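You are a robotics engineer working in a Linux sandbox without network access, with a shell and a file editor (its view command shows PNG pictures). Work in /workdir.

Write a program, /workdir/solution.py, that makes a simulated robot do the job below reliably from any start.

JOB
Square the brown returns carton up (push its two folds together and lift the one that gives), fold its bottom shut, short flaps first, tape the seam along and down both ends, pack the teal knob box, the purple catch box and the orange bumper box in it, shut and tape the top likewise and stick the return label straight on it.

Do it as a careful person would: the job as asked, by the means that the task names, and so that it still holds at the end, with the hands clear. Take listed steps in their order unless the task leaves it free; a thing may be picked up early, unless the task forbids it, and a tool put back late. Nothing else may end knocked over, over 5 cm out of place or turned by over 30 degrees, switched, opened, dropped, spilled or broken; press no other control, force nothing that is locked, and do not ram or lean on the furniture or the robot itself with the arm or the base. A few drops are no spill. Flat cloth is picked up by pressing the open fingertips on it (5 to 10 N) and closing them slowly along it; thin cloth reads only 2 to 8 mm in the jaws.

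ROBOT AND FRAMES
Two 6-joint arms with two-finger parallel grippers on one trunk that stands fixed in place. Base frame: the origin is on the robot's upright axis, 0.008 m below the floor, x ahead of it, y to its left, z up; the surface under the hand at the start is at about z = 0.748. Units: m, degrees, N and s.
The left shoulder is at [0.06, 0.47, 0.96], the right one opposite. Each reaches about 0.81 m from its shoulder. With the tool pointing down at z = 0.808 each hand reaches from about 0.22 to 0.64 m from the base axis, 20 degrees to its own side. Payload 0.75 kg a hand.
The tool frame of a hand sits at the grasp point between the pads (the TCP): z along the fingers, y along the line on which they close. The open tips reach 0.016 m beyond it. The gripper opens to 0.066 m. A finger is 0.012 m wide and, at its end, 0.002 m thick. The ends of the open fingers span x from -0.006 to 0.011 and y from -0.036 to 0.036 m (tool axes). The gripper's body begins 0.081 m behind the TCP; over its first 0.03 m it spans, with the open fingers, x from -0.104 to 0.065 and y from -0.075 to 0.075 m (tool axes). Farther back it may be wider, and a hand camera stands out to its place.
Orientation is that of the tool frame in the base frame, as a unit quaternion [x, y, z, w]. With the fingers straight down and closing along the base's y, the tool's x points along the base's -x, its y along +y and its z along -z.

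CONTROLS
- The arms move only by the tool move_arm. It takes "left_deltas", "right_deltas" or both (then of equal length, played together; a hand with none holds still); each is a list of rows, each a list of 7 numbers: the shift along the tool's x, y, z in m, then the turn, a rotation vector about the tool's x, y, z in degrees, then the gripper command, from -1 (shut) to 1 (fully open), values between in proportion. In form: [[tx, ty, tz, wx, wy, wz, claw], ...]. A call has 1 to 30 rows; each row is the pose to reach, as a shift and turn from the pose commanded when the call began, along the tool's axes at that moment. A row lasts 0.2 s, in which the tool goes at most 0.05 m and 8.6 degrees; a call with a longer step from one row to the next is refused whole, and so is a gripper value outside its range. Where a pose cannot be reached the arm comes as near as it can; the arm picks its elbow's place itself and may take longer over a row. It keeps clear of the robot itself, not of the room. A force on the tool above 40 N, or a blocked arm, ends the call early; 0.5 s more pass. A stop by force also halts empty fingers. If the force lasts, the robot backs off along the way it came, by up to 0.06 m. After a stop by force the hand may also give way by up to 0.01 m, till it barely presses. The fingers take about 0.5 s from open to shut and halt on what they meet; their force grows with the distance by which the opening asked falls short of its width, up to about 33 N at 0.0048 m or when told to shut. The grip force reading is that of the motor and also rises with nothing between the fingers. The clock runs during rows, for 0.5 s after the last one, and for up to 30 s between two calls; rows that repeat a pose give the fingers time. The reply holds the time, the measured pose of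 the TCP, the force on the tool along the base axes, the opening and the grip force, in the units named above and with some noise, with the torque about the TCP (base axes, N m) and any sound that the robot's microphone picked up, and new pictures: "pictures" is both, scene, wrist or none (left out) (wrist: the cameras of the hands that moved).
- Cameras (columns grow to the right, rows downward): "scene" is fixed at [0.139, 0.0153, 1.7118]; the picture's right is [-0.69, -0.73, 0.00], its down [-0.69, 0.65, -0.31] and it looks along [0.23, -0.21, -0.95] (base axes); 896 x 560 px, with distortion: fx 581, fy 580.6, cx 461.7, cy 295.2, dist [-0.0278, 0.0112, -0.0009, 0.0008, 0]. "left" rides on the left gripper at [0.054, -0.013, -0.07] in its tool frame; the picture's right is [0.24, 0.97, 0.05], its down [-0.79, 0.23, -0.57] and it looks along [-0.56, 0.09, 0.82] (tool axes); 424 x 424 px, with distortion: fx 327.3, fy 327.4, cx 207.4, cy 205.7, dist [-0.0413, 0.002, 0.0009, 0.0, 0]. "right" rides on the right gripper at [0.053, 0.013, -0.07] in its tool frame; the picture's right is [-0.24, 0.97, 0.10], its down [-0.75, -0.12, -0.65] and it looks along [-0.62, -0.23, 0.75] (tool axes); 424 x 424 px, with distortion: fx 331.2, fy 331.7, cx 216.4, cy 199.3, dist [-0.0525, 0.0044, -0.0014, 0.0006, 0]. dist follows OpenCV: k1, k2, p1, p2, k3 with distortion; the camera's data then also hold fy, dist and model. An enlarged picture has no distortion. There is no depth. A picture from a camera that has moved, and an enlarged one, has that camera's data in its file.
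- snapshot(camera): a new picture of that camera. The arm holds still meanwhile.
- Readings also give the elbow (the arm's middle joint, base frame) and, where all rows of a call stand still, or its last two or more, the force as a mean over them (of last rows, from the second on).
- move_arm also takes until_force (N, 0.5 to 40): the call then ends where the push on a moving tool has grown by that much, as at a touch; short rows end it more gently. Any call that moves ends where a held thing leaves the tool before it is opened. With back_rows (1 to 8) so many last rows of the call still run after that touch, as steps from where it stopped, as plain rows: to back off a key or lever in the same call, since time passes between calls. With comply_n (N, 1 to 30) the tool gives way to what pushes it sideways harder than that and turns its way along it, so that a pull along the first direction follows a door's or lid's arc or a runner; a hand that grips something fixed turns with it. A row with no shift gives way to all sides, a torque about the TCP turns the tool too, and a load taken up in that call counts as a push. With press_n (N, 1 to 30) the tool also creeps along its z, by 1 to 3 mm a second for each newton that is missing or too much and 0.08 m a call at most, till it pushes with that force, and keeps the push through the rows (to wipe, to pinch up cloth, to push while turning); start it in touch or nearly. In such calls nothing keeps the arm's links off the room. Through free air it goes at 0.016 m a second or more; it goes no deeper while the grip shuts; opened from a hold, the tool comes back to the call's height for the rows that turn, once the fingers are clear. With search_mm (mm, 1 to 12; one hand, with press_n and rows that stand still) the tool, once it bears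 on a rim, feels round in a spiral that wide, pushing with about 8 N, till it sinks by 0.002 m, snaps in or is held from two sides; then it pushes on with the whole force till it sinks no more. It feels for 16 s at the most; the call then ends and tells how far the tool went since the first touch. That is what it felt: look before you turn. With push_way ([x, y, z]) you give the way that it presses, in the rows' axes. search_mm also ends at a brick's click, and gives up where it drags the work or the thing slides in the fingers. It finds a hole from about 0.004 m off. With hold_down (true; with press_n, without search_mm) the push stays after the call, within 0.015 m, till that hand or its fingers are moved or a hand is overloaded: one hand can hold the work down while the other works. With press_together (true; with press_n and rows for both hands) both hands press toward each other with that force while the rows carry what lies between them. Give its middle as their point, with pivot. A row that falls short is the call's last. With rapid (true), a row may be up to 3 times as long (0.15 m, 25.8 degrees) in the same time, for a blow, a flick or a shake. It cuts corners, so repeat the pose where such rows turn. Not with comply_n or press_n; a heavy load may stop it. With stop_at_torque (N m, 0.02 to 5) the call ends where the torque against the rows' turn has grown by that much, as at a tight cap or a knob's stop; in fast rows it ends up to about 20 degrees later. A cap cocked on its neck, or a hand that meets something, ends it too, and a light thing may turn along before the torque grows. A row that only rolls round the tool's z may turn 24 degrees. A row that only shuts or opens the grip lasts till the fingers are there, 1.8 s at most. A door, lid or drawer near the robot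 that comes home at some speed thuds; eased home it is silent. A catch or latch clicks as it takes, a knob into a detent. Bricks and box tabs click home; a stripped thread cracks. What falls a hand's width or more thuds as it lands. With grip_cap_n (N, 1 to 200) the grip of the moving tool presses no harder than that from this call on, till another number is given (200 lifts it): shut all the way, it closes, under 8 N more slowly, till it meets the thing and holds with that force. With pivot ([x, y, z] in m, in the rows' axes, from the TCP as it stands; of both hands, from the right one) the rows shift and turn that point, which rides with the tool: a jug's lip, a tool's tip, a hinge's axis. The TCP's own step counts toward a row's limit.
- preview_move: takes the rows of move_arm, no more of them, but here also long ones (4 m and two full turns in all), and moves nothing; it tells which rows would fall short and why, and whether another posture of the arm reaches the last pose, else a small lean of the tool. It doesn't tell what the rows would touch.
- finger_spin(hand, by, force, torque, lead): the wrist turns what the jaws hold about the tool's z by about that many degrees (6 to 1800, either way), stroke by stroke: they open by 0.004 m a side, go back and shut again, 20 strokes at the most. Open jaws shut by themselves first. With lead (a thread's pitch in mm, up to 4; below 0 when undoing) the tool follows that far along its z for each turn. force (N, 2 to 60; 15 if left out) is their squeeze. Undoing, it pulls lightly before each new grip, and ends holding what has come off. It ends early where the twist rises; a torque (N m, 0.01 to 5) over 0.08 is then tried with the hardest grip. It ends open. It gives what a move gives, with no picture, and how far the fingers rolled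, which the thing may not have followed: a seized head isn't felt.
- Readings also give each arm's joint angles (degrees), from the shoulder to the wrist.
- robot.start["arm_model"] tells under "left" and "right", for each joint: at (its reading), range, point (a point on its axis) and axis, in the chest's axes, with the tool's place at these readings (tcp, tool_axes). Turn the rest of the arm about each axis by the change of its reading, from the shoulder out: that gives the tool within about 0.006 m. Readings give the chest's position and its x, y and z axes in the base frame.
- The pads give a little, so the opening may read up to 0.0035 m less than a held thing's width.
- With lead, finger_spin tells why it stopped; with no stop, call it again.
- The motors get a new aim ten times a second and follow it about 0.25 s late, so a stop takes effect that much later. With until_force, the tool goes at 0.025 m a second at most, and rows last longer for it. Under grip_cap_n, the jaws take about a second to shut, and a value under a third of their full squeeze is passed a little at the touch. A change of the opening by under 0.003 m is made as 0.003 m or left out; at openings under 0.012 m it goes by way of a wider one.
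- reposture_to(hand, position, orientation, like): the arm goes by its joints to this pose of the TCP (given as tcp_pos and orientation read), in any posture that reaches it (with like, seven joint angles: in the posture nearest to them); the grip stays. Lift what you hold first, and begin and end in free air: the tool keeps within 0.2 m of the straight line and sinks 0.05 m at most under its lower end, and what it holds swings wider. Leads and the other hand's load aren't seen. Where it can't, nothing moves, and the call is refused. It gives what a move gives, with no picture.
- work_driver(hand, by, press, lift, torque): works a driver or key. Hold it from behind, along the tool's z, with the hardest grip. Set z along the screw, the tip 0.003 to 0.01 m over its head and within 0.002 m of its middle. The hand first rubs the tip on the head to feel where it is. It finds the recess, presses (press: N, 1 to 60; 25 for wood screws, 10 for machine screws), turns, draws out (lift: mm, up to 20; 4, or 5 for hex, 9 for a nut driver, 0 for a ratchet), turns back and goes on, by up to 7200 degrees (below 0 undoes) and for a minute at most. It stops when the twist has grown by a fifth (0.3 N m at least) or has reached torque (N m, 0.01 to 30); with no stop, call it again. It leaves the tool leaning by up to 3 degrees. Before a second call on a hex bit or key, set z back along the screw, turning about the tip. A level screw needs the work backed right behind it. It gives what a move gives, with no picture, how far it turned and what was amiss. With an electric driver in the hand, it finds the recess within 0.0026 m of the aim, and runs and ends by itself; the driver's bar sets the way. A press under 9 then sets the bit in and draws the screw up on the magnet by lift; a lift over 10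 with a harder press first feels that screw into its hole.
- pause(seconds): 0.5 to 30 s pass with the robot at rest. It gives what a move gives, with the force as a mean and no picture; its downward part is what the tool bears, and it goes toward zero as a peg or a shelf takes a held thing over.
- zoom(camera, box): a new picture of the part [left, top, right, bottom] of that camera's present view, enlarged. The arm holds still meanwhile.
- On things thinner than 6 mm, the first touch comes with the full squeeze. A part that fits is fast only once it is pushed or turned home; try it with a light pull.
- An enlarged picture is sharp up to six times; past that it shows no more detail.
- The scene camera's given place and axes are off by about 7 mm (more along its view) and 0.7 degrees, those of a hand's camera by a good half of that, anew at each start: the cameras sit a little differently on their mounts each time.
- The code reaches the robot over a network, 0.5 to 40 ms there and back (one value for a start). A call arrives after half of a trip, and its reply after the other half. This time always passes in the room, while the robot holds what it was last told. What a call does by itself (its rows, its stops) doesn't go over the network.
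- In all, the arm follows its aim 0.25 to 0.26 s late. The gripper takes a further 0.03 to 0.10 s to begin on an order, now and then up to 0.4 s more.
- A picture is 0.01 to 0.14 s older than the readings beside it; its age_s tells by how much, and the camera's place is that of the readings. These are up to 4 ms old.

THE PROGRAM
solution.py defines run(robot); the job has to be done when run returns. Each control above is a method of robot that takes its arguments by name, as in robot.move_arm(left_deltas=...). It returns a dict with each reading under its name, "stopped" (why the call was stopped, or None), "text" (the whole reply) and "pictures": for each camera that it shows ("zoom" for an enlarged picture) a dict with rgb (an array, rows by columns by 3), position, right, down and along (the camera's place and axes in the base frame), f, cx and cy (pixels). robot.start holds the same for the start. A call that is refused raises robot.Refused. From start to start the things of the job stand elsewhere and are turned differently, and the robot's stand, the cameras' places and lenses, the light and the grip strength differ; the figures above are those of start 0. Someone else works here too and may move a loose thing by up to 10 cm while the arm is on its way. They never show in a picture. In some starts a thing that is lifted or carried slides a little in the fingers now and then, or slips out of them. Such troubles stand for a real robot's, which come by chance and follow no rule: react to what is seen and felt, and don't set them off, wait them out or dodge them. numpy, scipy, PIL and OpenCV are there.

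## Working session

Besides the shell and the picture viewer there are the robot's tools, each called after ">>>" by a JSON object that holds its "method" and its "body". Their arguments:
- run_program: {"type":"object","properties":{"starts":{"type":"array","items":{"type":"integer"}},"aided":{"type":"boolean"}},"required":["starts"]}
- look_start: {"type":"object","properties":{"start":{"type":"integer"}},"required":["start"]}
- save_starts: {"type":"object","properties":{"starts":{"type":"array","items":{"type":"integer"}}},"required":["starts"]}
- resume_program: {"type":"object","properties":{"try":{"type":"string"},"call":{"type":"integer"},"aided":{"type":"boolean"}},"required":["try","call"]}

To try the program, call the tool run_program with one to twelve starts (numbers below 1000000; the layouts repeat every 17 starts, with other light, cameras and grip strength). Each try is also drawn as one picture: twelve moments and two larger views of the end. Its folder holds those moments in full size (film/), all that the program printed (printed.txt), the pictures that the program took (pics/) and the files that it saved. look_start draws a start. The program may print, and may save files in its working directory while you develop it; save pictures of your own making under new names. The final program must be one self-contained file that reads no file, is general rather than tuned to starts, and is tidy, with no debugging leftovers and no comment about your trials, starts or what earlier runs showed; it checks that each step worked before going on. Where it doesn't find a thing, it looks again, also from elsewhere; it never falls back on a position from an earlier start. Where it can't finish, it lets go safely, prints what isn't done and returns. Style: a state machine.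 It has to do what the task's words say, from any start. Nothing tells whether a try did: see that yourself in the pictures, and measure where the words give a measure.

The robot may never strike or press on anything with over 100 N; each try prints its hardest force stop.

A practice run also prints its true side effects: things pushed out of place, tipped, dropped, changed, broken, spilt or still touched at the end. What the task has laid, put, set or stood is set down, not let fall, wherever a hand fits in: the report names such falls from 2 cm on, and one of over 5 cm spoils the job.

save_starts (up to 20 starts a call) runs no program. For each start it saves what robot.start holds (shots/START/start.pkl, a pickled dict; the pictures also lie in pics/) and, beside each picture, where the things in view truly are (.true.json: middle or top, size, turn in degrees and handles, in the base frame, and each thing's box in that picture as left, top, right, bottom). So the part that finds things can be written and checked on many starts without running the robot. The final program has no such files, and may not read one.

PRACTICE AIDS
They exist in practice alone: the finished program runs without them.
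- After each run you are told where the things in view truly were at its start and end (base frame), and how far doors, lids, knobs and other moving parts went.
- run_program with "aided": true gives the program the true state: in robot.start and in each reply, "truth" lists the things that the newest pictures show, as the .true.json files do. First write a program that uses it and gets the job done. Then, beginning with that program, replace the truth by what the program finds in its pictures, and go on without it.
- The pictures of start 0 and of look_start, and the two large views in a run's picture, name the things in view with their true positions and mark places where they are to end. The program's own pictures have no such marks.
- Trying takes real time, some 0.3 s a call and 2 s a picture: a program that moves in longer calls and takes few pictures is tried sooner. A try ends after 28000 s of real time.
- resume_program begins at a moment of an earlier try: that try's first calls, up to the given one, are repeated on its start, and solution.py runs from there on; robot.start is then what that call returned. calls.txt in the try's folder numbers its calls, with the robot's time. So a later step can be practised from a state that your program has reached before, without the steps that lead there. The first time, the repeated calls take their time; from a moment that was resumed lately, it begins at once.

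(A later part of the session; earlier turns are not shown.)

View /workdir/v/ends0.jpg

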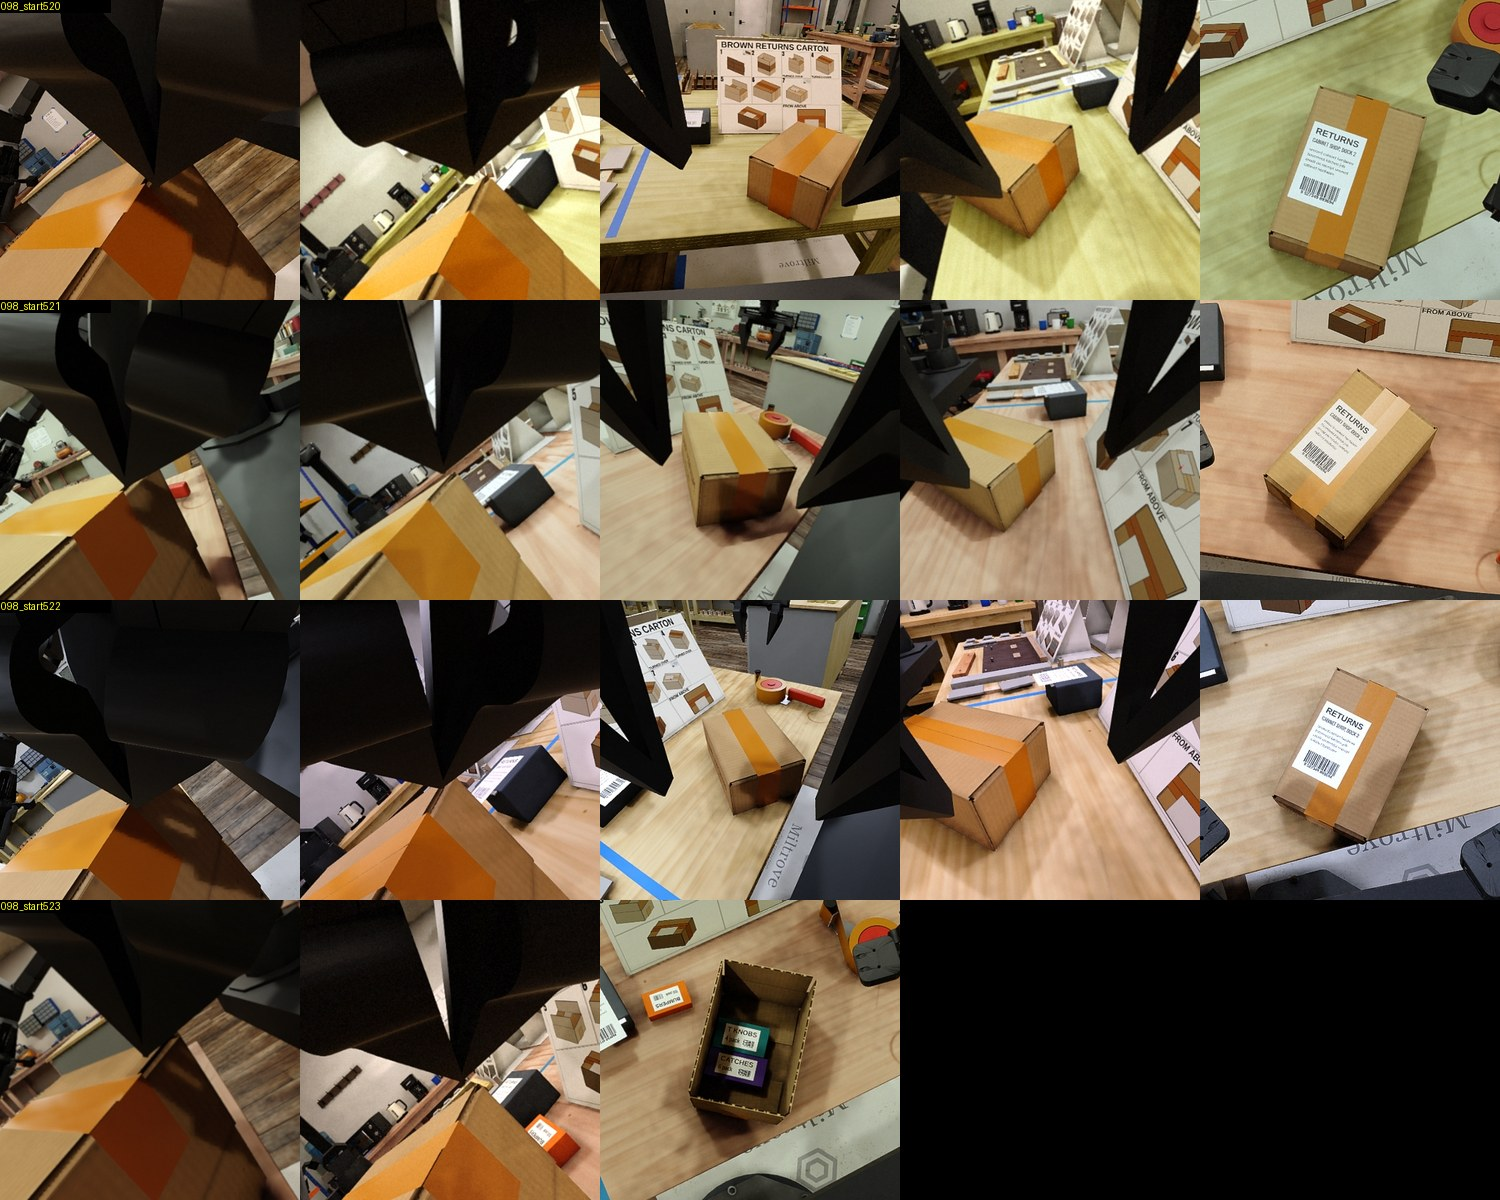

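View /workdir/v/ends1.jpg

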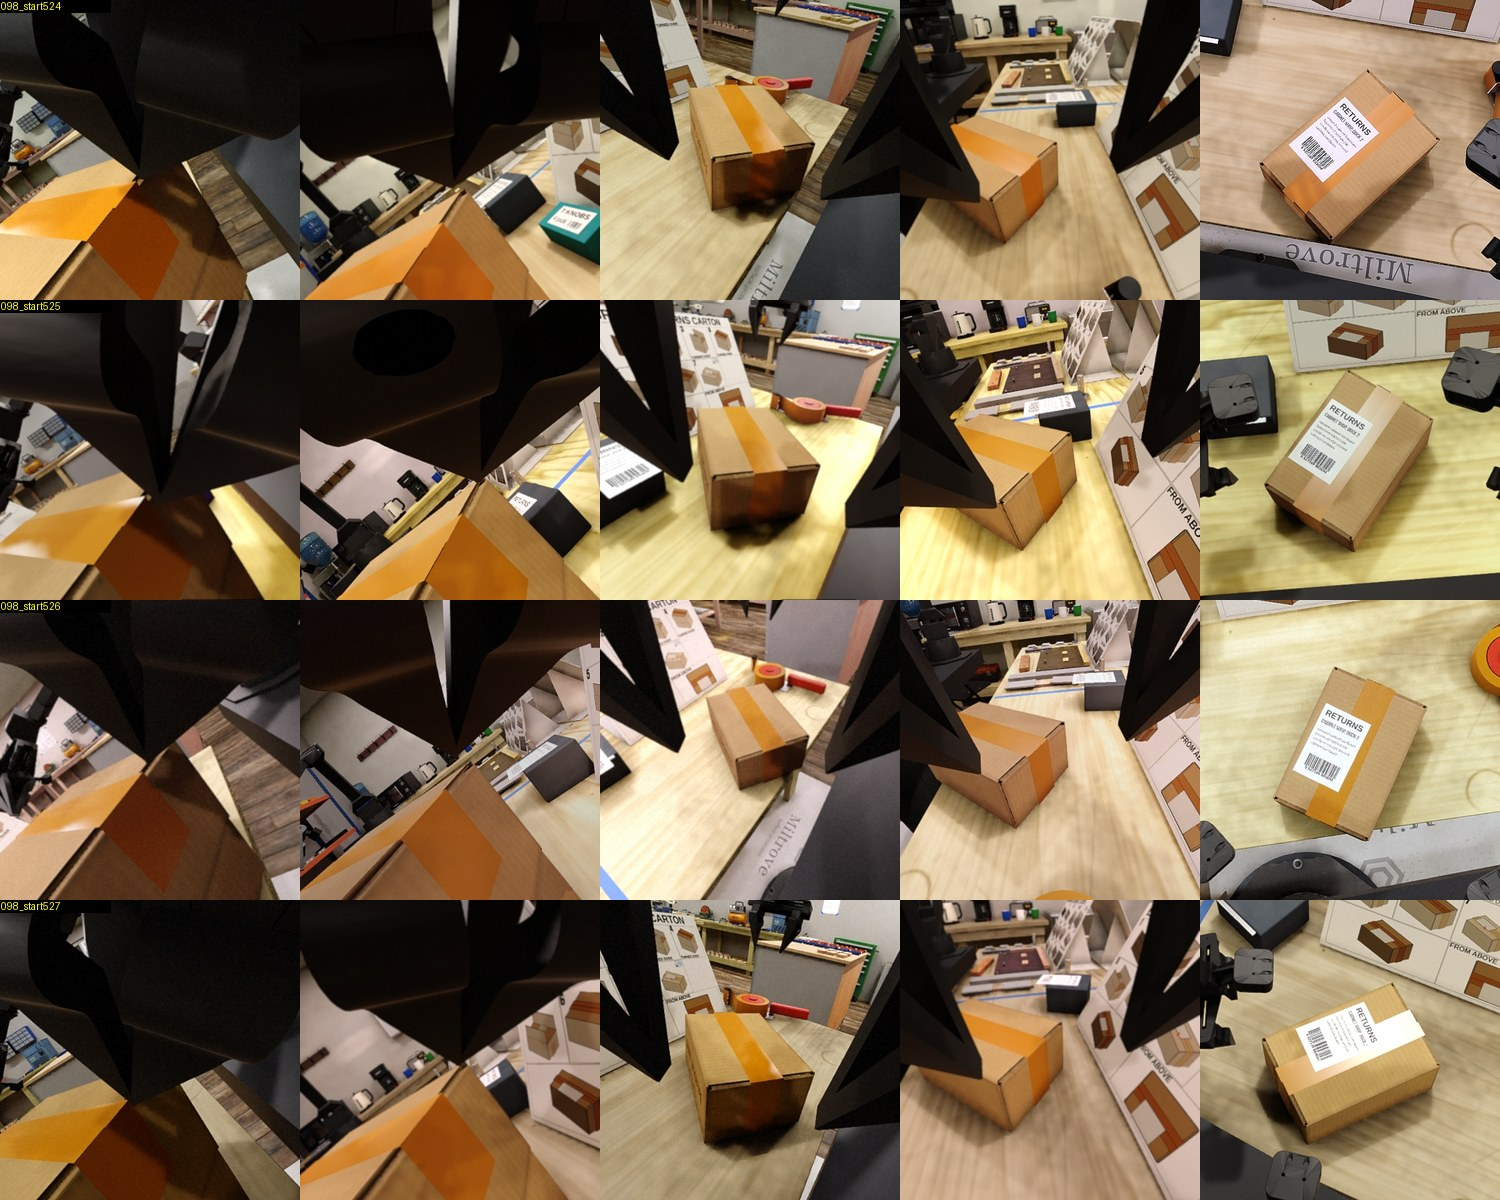

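View /workdir/v/ends2.jpg

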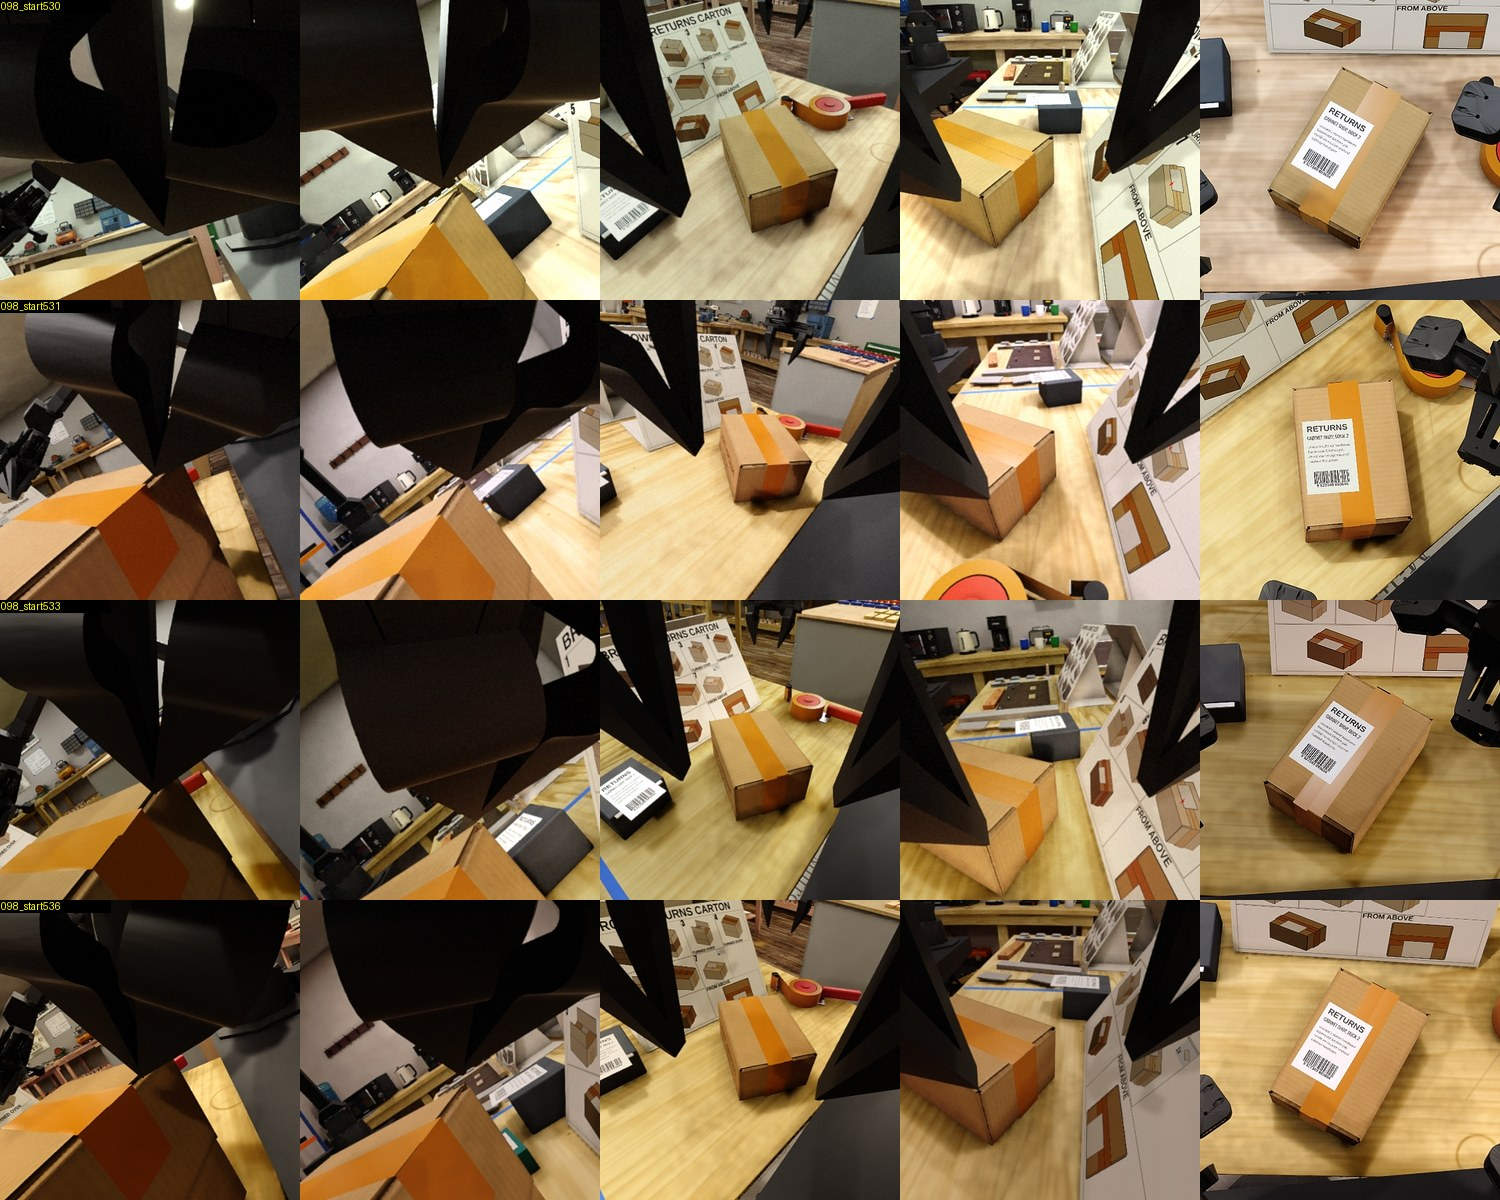

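```bash
cd /workdir && python3 ed.py drag_flat; cat exp/t_523.py; cat sim.py; cat src/p2_motion.py
```

```text
def drag_flat(bench, goal):
    """The open right fingertips press on the flat carton and slide it."""
    flat = bench.things[FLAT]

    def drag_path(pitch):
        origin, axes = flat.pose
        by = pose_of(goal)[0] - origin - 0.005 * X  # a hand that presses down gives outward
        place = origin + axes @ vec(HALF_WIDTH, 0, FOLD_HEIGHT + BOARD)
        down = Waypoint(place, aim(bearing(RIGHT, place), pitch), OPEN, -8 * Z)
        return [moved(down, 0.1 * Z), moved(down, 0.005 * Z), down, down._replace(force=3 * unit(by) - 8 * Z),
                Waypoint(place + by, down.axes, OPEN, 3 * unit(by) - 8 * Z), moved(down, by),
                moved(down, by + 0.06 * Z)]

    bench.mover.go(0.06, **bench.approach(FLAT, lambda: {RIGHT: easiest(
        map(drag_path, (80, 90, 100, 65)), lambda path: bench.mover.ease(RIGHT, path, (FLAT, TABLE)))[0]}))
    flat.params = goal
    bench.note(FLAT)

exec(open('/workdir/sim.py').read())
import traceback, multiprocessing as mp
def LOG(*a):
    if a[0] in('shift','reach'): OUT.append(' '.join(str(np.round(x,2)) if not isinstance(x,(str,list)) else str(x) for x in a))
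def one(arg):
    global OUT; OUT=[]
    x,y,yaw=arg
    b=bench(13); m=b.mover
    b.note(CARTON,Carton(UPRIGHT,vec(0.438,-0.147,-40,b.table,90,0,0,0,0)))
    for n in (TEAL,PURPLE):
        t=b.things[n]; t.hold=PACKING_HOLDS[0]; t.params=slot_for(b,t); b.note(n)
    o=b.things[ORANGE]; o.params=np.r_[x,y,yaw,o.params[3:]]; b.note(ORANGE)
    b.watch(b.things[CARTON].centre)
    OUT.append(f"handy {packing_hold(m,o)[1]:.2f}")
    try: pack_box(b,o); OUT.append('ok')
    except Exception as e: OUT.append('FAIL '+' < '.join(f.name for f in traceback.extract_tb(e.__traceback__)[:0:-1])+repr(e))
    return arg,OUT
with mp.Pool(6) as P:
    for r in P.map(one,[(0.6,-0.059,83),(0.602,-0.062,82),(0.597,-0.057,84),(0.603,-0.057,83),(0.6,-0.063,81),(0.598,-0.061,85)]): print(*r)
# offline kinematic stand-in: sim.bench(k) gives a Bench for layout k whose looks change nothing
exec(open('/workdir/off.py').read())
def DUMP(*a,**k): pass
def TRACE(*a,**k): pass
def SAVE(*a): pass
class Fake:
    Refused=type('Refused',(Exception,),{})
    def __init__(s):
        s.q={h:vec(-20*MIRROR[h][0],-35,125,0,80,0) for h in HANDS}; s.pose={h:forward(h,s.q[h]) for h in HANDS}; s.pose={h:(p-0.016*R[:,2],R) for h,(p,R) in s.pose.items()}; s.w={h:0.066 for h in HANDS}; s.t=0; s.warn=[]; s.mover=None; s.q3=180
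        s.start=dict(s.read(),pictures=pickle.load(open('/workdir/shots/0/start.pkl','rb'))['pictures'])
    def read(s):
        r={'text':'','stopped':None,'heard':'rip, rip, rip, rip, rip'}
        for h,(p,R) in s.pose.items(): r.update({h+'_tcp_pos':p,h+'_orientation':Rotation.from_matrix(R).as_quat(),h+'_gripper_width':s.w[h],h+'_grasp_force':21,h+'_joint angles':np.insert(s.q[h]*MIRROR[h],2,0)})
        return r
    def reposture_to(s,**k): return s.read()
    def pause(s,seconds): s.t+=seconds; return s.read()
    def move_arm(s,**k):
        for h in HANDS:
            p0,R0=s.pose[h]
            for row in k.get(h+'_deltas',[]):
                n=len(k[h+'_deltas']); p,R=p0+R0@row[:3],R0@to_matrix(row[3:6]); pp,RR=s.pose[h]
                if np.linalg.norm(p-pp)>0.05 or angle_between(R,RR)>8.6: s.warn.append(f'ROW {h} {np.linalg.norm(p-pp):.3f} {angle_between(R,RR):.1f}')
                s.pose[h]=p,R; s.w[h]=0.033*(row[6]+1); q=s.q[h]=nearest(inverse(h,p+0.016*R[:,2],R),s.q[h]); s.warn+=['LIMIT']*int(abs(q[3:]).max()>175.3 and 'LIMIT' not in s.warn); s.q3=min(s.q3,q[2])
        s.t+=0.5+0.2*n; g=s.mover.clearance(LEFT,s.mover.arms[LEFT].q,ignore=s.mover.obstacles)
        if g<0.005: s.warn.append(f'ARMS {g:.3f}')
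        return s.read()
EDGE={0:.2,1:.28,2:.22,3:.19,4:.196,5:.252,6:.184,7:.308,9:.19,10:.328,12:.256,15:.224}
def bench(k):
    L=pickle.load(open(f'/workdir/cache/lay{k}.pkl','rb')); r=Fake(); m=r.mover=Mover(r)
    for h in HANDS: m.anchor(h)
    b=Bench(m); g=globals(); g['table_height']=lambda P:L[FLAT][3]; g['table_edge']=lambda *a:L.get('edge') or EDGE[k]
    def find(t,*a):
        if t.params is None: t.params=L[t.name]
        return True
    Mover.holding=lambda *a:True; Thing.find=find; Carton.sighted=lambda c,*a,**k:(c,1); Mover.error=lambda *a:NOUGHT
    Eyes.wrist=Eyes.scene=Eyes.calibrate=lambda *a:None
    b.survey(0); return b
LAYS=[k for k in range(17) if os.path.exists(f'/workdir/cache/lay{k}.pkl')]
def why(m,h,path,ignore=()):
    q=m.arms[h].postures(path); C,r=m.arms[h].balls(q,max(w.claw for w in path))
    G={n:min(((distance_to(s,C)-r).min(),np.unravel_index((distance_to(s,C)-r).argmin(),C.shape[:2])) for s in S) for n,S in m.obstacles.items() if n not in ignore}; n=min(G,key=G.get)
    M=np.minimum(q-JOINT_LOW,JOINT_HIGH-q); i,j=np.unravel_index(M.argmin(),M.shape)
    return f"{h[0]}: q3 {q[:,2].min():.0f} q{j+1}={q[i,j]:.0f}@{i} {n[:5]} {G[n][0]*1000:.0f}@{G[n][1][0]}b{G[n][1][1]}"+(' WIND' if abs(np.diff(q,axis=0)).max(initial=0)>120 else '')
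Mover.closing_in=lambda m:0
def plot(b,extra=(),title=''):
    im=np.full((330,600,3),255,np.uint8); px=lambda p:np.c_[(0.45-np.array(p)[...,1])*500,(0.8-np.array(p)[...,0])*500].astype(np.int32)
    def poly(s,c):
        P=s.centre+np.array(list(itertools.product((-1,1),repeat=3)))*s.half@s.axes.T; cv2.polylines(im,[cv2.convexHull(px(P))],True,c,1,cv2.LINE_AA)
    for n,S in b.mover.obstacles.items():
        for s in S: poly(s,{TEAL:(160,160,0),PURPLE:(200,0,160),ORANGE:(0,130,255),'unknown':(200,200,200),GUN:(0,0,200)}.get(n,(0,0,0)))
    for s in extra: poly(s,(0,180,0))
    cv2.polylines(im,[px(b.own_area[:,0])],True,(255,120,120),1); cv2.polylines(im,[px([(b.edge,-1),(b.edge,1)])],False,(0,80,120),1); cv2.putText(im,title,(5,20),0,0.6,(0,0,0)); return im
def state(path):
    import io
    class U(pickle.Unpickler):
        def persistent_load(s,k):
            if k[0]=='robot': return None
            if k[0]=='g': return globals()[k[1]]
            if k[0]=='img': return np.zeros(k[1],np.uint8)
            t=things_of_the_job()[k[1]]; t.params=k[2]; return t
    return U(open(path,'rb')).load()[2]
def looks_bare(*a): return False
def sighted_label(b,up):
    x,y,z=label_hold(b.things[CARTON],up*LABEL_HOVER).place; return vec(x,y,b.things[CARTON].yaw,z,0,0)
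def sight_gun(b): pass
_op=Mover.opening; Mover.opening=lambda m,h: 0.0233 if m.arms[h].cargo.name==GUN else _op(m,h)
Mover.push=lambda *a:20
# ---------------------------------------------------------------- motion

ROW_TIME = 0.2
JOINT_STEP = vec(5, 4.5, 6, 10, 8, 10)  # degrees per row through free air
SAFE_GAP = 0.03
MOST_LAG = 0.045  # a hand that trails its command by much more counts as blocked
NOUGHT = np.zeros(3)
OPEN, SHUT = 1.0, -1.0

# Where a hand's fingertips are to be, how it is turned, its claw, the force that it exerts and,
# where that matters, the sign of its wrist's bend.
Waypoint = namedtuple("Waypoint", "place axes claw force bend", defaults=[NOUGHT, 0])

# What a hand holds: its name, width and weight and, in the hand's axes, its covering balls, its centre
# of mass, the point with which it presses and a direction that must not come to point downward.
Cargo = namedtuple("Cargo", "name width weight balls centre nose upside", defaults=[NOUGHT] * 3)
EMPTY = Cargo(None, 0, 0, NO_BALLS)


def require(condition, trouble):
    if not condition:
        raise Setback(trouble)


def moved(waypoint, by):
    """The waypoint shifted and relieved of its force."""
    return Waypoint(waypoint.place + by, waypoint.axes, waypoint.claw)


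def line(start, end, count):
    """Evenly spaced waypoints after `start` and up to `end`."""
    shares = np.arange(1, count + 1)[:, None] / count
    turns = start.axes @ to_matrix(shares * to_vector(start.axes.T @ end.axes))
    return [Waypoint(start.place + share * (end.place - start.place), axes, end.claw,
                     start.force + share * (end.force - start.force)) for share, axes in zip(shares, turns)]


def rows_needed(start, end, speed):
    return math.ceil(max(np.linalg.norm(end.place - start.place) / (speed * ROW_TIME),
                         np.linalg.norm(end.force - start.force) / 2, angle_between(start.axes, end.axes) / 6, 1))


def rows_apart(q, other_q):
    return np.linalg.norm((q - other_q) / JOINT_STEP, axis=-1)


def joint_line(start, end):
    return np.linspace(start, end, int(2 * rows_apart(start, end)) + 2)


def claw_for(opening):
    return min(opening / 0.033 - 1, OPEN)


class Arm:
    """One arm: its calibration, what it was last told and what it holds."""

    def __init__(self, hand):
        self.hand = hand
        self.offset = np.zeros(6)  # true joint angles less the read ones
        self.mount = np.zeros(6)  # shift and turn of its camera from the stated place
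        self.sense = np.zeros(6)  # the way each joint last moved
        self.claw, self.force = OPEN, NOUGHT
        self.cargo = EMPTY
        self.q = None  # true joint angles that it is meant to have
        self.sent = None  # TCP pose that the robot holds as its command

    @property
    def pose(self):
        return forward(self.hand, self.q)

    @property
    def waypoint(self):
        return Waypoint(*self.pose, self.claw, self.force)

    def nose(self, q):
        place, axes = forward(self.hand, q)
        return place + axes @ self.cargo.nose

    def margin(self, q):
        """Degrees left to the nearest joint limit."""
        read = q - self.offset
        return np.minimum(read - JOINT_LOW, JOINT_HIGH - read).min(-1)

    def follow(self, q, path, straight=0):
        """The joint angles at each of some closely spaced waypoints, going on from q.

        Within so many degrees of `straight`, the wrist bends on through instead of the forearm rolling round.
        """
        joints = []
        for waypoint in path:
            joints.append(nearest(inverse(self.hand, waypoint.place, waypoint.axes), q))
            q = joints[-1] if abs(joints[-1][4]) >= straight else q
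        return joints

    def way_along(self, path):
        """The joint angles at each of some closely spaced waypoints, the first being where the arm is."""
        for straight in (0, 12):
            q = np.array(self.follow(self.q, path, straight))
            if self.margin(q).min() >= min(self.margin(q[0]) - 0.5, 0):
                return q
            LOG("reach", self.hand, q[self.margin(q).argmin()], self.margin(q).argmin(), len(q))
        raise Setback(f"a move is beyond the {self.hand} arm's reach")

    def postures(self, path):
        """The joint angles at each waypoint, with the wrist bent the way that suits the whole path."""
        q = [inverse(self.hand, path[0].place, path[0].axes)]
        for start, end in zip(path, path[1:]):
            q += self.follow(q[-1], [end])
            if abs(q[-1][3] - q[-2][3]) > 30 or q[-1][4] * q[-2][4] < 0:
                q[-1] = self.follow(q[-2], line(start, end, rows_needed(start, end, 0.07)))[-1]
        q = np.array(q)
        other = other_wrist(q[0]) + (q - q[0]) * (1, 1, 1, 1, -1, 1)
        if path[0].bend:
            return q if path[0].bend > 0 else other
        return max(q, other, key=lambda way: min(self.margin(way).min(), 30) - abs(way[0] - self.q).sum() / 60)

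    def ready_for(self, path):
        """Whether the arm is at the start of a path, with its wrist bent the right way."""
        place, axes = self.pose
        return (np.linalg.norm(path[0].place - place) < 0.02 and angle_between(path[0].axes, axes) < 12
                and abs(self.postures(path)[0] - self.q).max() < 90)

    def balls(self, q=None, claw=None):
        return arm_balls(self.hand, self.q if q is None else q,
                         self.claw if claw is None else claw, self.cargo.balls)

    def strained(self):
        """The joint angles to aim at, so that the soft joints bear the cargo and exert the force."""
        place, axes = self.pose
        return (self.q + deflection(self.hand, self.q, place + axes @ self.cargo.centre, self.cargo.weight * Z)
                + deflection(self.hand, self.q, self.nose(self.q), self.force))

    def rows(self, steps):
        """Rows for move_arm that bring the arm truly to each (q, claw, force) in turn."""
        origin, origin_axes = self.sent
        rows = []
        for step in steps:
            before = self.strained()
            self.q, self.claw, self.force = step
            self.sense = np.clip(self.sense + (self.strained() - before) / 0.3, -1, 1)
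            place, axes = forward(self.hand, self.strained() + friction_lead(self.q, self.sense) - self.offset)
            last, last_axes = self.sent
            place, axes = self.sent = (last + limited(place - TIPS_PAST_TCP * axes[:, 2] - last, 0.049),
                                       last_axes @ to_matrix(limited(to_vector(last_axes.T @ axes), 8.5)))
            rows.append(np.r_[(place - origin) @ origin_axes, to_vector(origin_axes.T @ axes), self.claw].tolist())
        return rows


class Mover:
    """Moves both arms, along straight lines or on planned paths round the known obstacles."""

    def __init__(self, robot):
        self.robot = robot
        self.reading = robot.start
        self.arms = {hand: Arm(hand) for hand in HANDS}
        self.obstacles = {"shoulder plate": [SHOULDER_PLATE]}
        self.sounds = []

    def read_pose(self, hand):
        axes = Rotation.from_quat(self.reading[hand + "_orientation"]).as_matrix()
        return vec(*self.reading[hand + "_tcp_pos"]), axes

    def read_joints(self, hand):
        place, axes = self.read_pose(hand)
        return nearest(inverse(hand, place + TIPS_PAST_TCP * axes[:, 2], axes),
                       MIRROR[hand] * np.delete(self.reading[hand + "_joint angles"], 2))

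    def true_joints(self, hand):
        return self.read_joints(hand) + self.arms[hand].offset

    def true_pose(self, hand):
        return forward(hand, self.true_joints(hand))

    def error(self, hand):
        """How far the fingertips, or the nose of what they hold, are from where they are meant to be."""
        arm = self.arms[hand]
        return arm.nose(self.true_joints(hand)) - arm.nose(arm.q)

    def closing_in(self):
        """How much nearer to each other the hands are than their waypoints."""
        return (self.error(LEFT) - self.error(RIGHT)) @ unit(self.arms[RIGHT].pose[0] - self.arms[LEFT].pose[0])

    def push(self, hand):
        """What share of its sideways force a hand truly exerts, told by how far its soft waist has given."""
        arm = self.arms[hand]
        return 1 + (arm.q - self.true_joints(hand))[0] / deflection(hand, arm.q, arm.pose[0], arm.force)[0]

    def corrected(self, hand, path):
        """Waypoints shifted so as to make up for how far a hand now hangs off its own."""
        return [waypoint._replace(place=waypoint.place - 0.8 * self.error(hand)) for waypoint in path]

    def opening(self, hand):
        return self.reading[hand + "_gripper_width"]

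    def squeeze(self, hand):
        return self.reading[hand + "_grasp_force"]

    def empty(self, hands):
        return [hand for hand in hands if self.arms[hand].cargo is EMPTY]

    def holding(self, hand):
        width = self.arms[hand].cargo.width
        return width - min(0.006, 0.7 * width) <= self.opening(hand) < max(width + 0.008, 0.02)

    def check_hold(self, hand):
        require(self.holding(hand), f"the {self.arms[hand].cargo.name} is not in the fingers")

    def adopt(self, hand):
        """Takes the measured pose as the commanded one, as the robot does after a stop."""
        arm = self.arms[hand]
        arm.sent, arm.q = self.read_pose(hand), self.true_joints(hand)
        arm.sense, arm.force = np.zeros(6), NOUGHT

    def anchor(self, hand):
        """Commands the present pose outright, so that later rows have a known origin."""
        for _ in range(4):
            self.adopt(hand)
            try:
                self.reading = self.robot.reposture_to(
                    hand=hand, position=list(self.reading[hand + "_tcp_pos"]),
                    orientation=list(self.reading[hand + "_orientation"]),
                    like=list(self.reading[hand + "_joint angles"]))
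                return
            except self.robot.Refused:  # the hand is too near the robot's body
                away = (0.008 * (X + Z) @ self.read_pose(hand)[1]).tolist()
                self.reading = self.robot.move_arm(**{hand + "_deltas": [[*away, 0, 0, 0, self.arms[hand].claw]] * 2})

    def play(self, steps, hold=1, tries=3, **options):
        """Plays a list of (q, claw, force) for each hand named, one row apiece."""
        length = max(map(len, steps.values())) + hold
        steps = {hand: s + s[-1:] * (length - len(s)) for hand, s in steps.items()}
        for first in range(0, length, 30):
            rows = {hand + "_deltas": self.arms[hand].rows(s[first:first + 30]) for hand, s in steps.items()}
            self.reading = self.robot.move_arm(**rows, **options)
            self.sounds += str(self.reading.get("heard") or "").replace(",", " ").split()
            if self.reading["stopped"]:
                for hand in steps:
                    self.adopt(hand)
                raise Setback(f"the move was stopped: {self.reading['stopped']}")
            if short := re.search(r"out of reach.*?row (\d+)", self.reading["text"]):
                done = min(first + int(short[1]), length - 1)
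                return self.play_on({hand: s[done:] for hand, s in steps.items()}, tries - 1)
        for hand in steps:
            self.arms[hand].q = nearest(self.arms[hand].q, self.true_joints(hand))

    def play_on(self, steps, tries):
        """Takes up the steps that were left when a row fell short."""
        for hand in steps:
            self.anchor(hand)
        if tries and all(rows_apart(self.arms[hand].q, s[0][0]) < 8 or abs(s[0][0][4]) < 15
                         for hand, s in steps.items()):
            self.play({hand: [(q, *s[0][1:]) for q in joint_line(self.arms[hand].q, s[0][0])] + s
                       for hand, s in steps.items()}, 0, tries)
        else:
            require(all(np.linalg.norm(forward(hand, s[-1][0])[0] - self.arms[hand].pose[0]) < 0.012
                        for hand, s in steps.items()), "a move fell short")

    def go(self, speed=0.12, hold=1, **paths):
        """Takes each hand named along straight lines through its waypoints, in step."""
        lines = {hand: [self.arms[hand].waypoint] for hand in paths}
        for ends in zip(*paths.values()):
            count = max(rows_needed(lines[hand][-1], end, speed) for hand, end in zip(paths, ends))
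            for hand, end in zip(paths, ends):
                lines[hand] += line(lines[hand][-1], end, count)
        joints = {hand: self.arms[hand].way_along(lines[hand]) for hand in paths}
        splits = np.ceil(np.max([abs(np.diff(q, axis=0)).max(1) for q in joints.values()], axis=0) / 10 + 1e-6)
        steps = {}
        for hand, q in joints.items():
            steps[hand] = [(part, waypoint.claw, waypoint.force)
                           for start, end, waypoint, split in zip(q, q[1:], lines[hand][1:], splits)
                           for part in np.linspace(start, end, int(split) + 1)[1:]]
        self.play(steps, hold)

    def shift(self, speed=0.12, hold=1, **shifts):
        self.go(speed, hold, **{hand: [moved(self.arms[hand].waypoint, by)] for hand, by in shifts.items()})

    def let_down(self, hands):
        """Lowers hands until what they hold rests on something."""
        for _ in range(30):
            starts = {hand: self.arms[hand].waypoint for hand in hands}
            self.go(0.06, **{hand: [start._replace(place=start.place - 0.01 * Z)] for hand, start in starts.items()})
            if np.mean([self.error(hand)[2] for hand in hands]) > 0.007:
                break
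        for hand in hands:
            self.arms[hand].cargo = EMPTY

    def change_wrist(self, hand, path):
        """Goes to the start of a path through the straight wrist, the cargo's nose taking the shortest way."""
        arm = self.arms[hand]
        route = joint_line(arm.q, arm.postures(path)[0])
        for q, target in zip(route, np.linspace(arm.nose(route[0]), arm.nose(route[-1]), len(route))):
            q[:3] = least_squares(lambda upper: arm.nose(np.r_[upper, q[3:]]) - target, q[:3]).x
        self.play({hand: [(q, arm.claw, NOUGHT) for q in route]})

    def grip(self, hand, claw, hold=3, **options):
        self.play({hand: [(self.arms[hand].q, claw, self.arms[hand].force)]}, hold, **options)

    def wait(self, seconds):
        self.reading = self.robot.pause(seconds=seconds)

    def clearance(self, hand, q, claw=None, ignore=(), other_q=None):
        """Least gap to the obstacles, and to the other arm unless "arm" is to be ignored."""
        centres, radii = self.arms[hand].balls(q, claw)
        gaps = [(distance_to(slab, centres) - radii).min(-1)
                for name, slabs in self.obstacles.items() if name not in ignore for slab in slabs]
        column = Slab(SHOULDER[hand] - 0.06 * Z, np.eye(3), vec(0.06, 0.06, 0.1))
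        gaps.append((distance_to(column, centres) - radii)[..., :-12].min(-1))
        if "arm" not in ignore:
            others, other_radii = self.arms[LEFT if hand == RIGHT else RIGHT].balls(other_q)
            apart = np.linalg.norm(centres[..., None, :] - others[..., None, :, :], axis=-1)
            gaps.append((apart - radii[:, None] - other_radii).min((-1, -2)))
        return np.min(gaps, axis=0)

    def ease(self, hand, path, ignore=()):
        """How easily a hand passes through waypoints: 1 with ample room, below 0 not at all."""
        q = self.arms[hand].postures(path)
        gaps = self.clearance(hand, q, max(waypoint.claw for waypoint in path), ("arm", *ignore))
        return min((self.arms[hand].margin(q).min() - 1) / 8, (q[:, 2].min() - 48) / 12,
                   0.45 + abs(q[:, 4]).min() / 50, gaps.min() / 0.015, 1)

    def plan(self, hand, goal, claw, other_q):
        """Joint angles, row by row, of a free route: random trees grown from both ends, then pulled taut."""
        arm = self.arms[hand]
        ends = np.array([arm.q, goal])
        end_gaps = self.clearance(hand, ends, claw, other_q=other_q) - 0.004
        random = np.random.default_rng(0)

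        def reached(start, end):
            way = joint_line(start, end)
            wanted = np.minimum((end_gaps + 0.004 * rows_apart(way[:, None], ends)).min(1), SAFE_GAP)
            free = self.clearance(hand, way, claw, other_q=other_q) > wanted
            free &= (forward(hand, way)[1] @ arm.cargo.upside)[:, 2] > -0.2
            return end if free.all() else way[max(free.argmin() - 2, 0)]

        def extend(tree, target):
            route = min(tree, key=lambda route: rows_apart(route[-1], target))
            tree.append(route + [reached(route[-1], target)])
            return tree[-1][-1]

        trees, target = ([[arm.q]], [[goal]]), goal
        for attempt in range(1, 500):
            meeting = extend(trees[1 - attempt % 2], target)
            if extend(trees[attempt % 2], meeting) is meeting:
                break
            spread = min(1 + attempt / 8, 7)
            target = arm.q + np.clip(random.uniform(-0.3, 1.3), 0, 1) * (goal - arm.q)
            target += random.normal(size=6) * random.uniform(0, spread) * JOINT_STEP
            target[1] -= random.uniform(0, 8 * spread)
            target = target.clip(JOINT_LOW + 8, JOINT_HIGH - 8)
        else:
            raise Setback(f"there is no free path for the {hand} arm")
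        corners = trees[0][-1] + trees[1][-1][-2::-1]
        route = np.vstack([joint_line(a, b) for a, b in zip(corners, corners[1:])])
        for _ in range(60 * (attempt > 1)):
            first, last = np.sort(random.integers(-4, len(route) + 4, 2)).clip(0, len(route) - 1)
            if (reached(route[first], route[last]) == route[last]).all():
                route = np.vstack([route[:first], joint_line(route[first], route[last]), route[last + 1:]])
        return self.paced(hand, route)

    @staticmethod
    def paced(hand, q):
        """Spreads rows over a path in joint space, easing in and out."""
        places, axes = forward(hand, q)
        effort = np.max([np.linalg.norm(np.diff(places, axis=0), axis=1) / 0.036,
                         [angle_between(a, b) / 6.5 for a, b in zip(axes, axes[1:])],
                         abs(np.diff(q, axis=0) / JOINT_STEP).max(1)], axis=0)
        done = np.r_[0, np.cumsum(effort + 1e-9)]
        pace = np.r_[0.4, np.ones(math.ceil(done[-1]) - 1), 0.5, 0.2]
        marks = np.cumsum(pace) / pace.sum() * done[-1]
        return np.column_stack([np.interp(marks, done, joint) for joint in q.T])

    def travel(self, hold=1, **paths):
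        """Takes each hand named to the start of its path on a free route; both at once where that is safe."""
        routes = {}
        for hand, path in paths.items():
            arm = self.arms[hand]
            goal = arm.postures(path)[0]
            if arm.margin(goal) < 0:
                LOG("reach", hand, goal)
                raise Setback(f"a place is beyond the {hand} arm's reach")
            other_q = next(iter(routes.values()))[-1] if routes else None
            routes[hand] = self.plan(hand, goal, max(path[0].claw, arm.claw), other_q)
        steps = {hand: [(q, paths[hand][0].claw, NOUGHT) for q in route] for hand, route in routes.items()}
        if len(routes) == 2:
            rows = np.arange(max(map(len, routes.values())))
            left, right = (routes[hand].take(rows, axis=0, mode="clip") for hand in HANDS)
            gaps = self.clearance(LEFT, left, ignore=self.obstacles, other_q=right)
            if gaps.min() < min(SAFE_GAP, gaps[0], gaps[-1]):
                first = next(iter(paths))
                self.play({first: steps.pop(first)}, 0)
        if steps:
            self.play(steps, hold)
```

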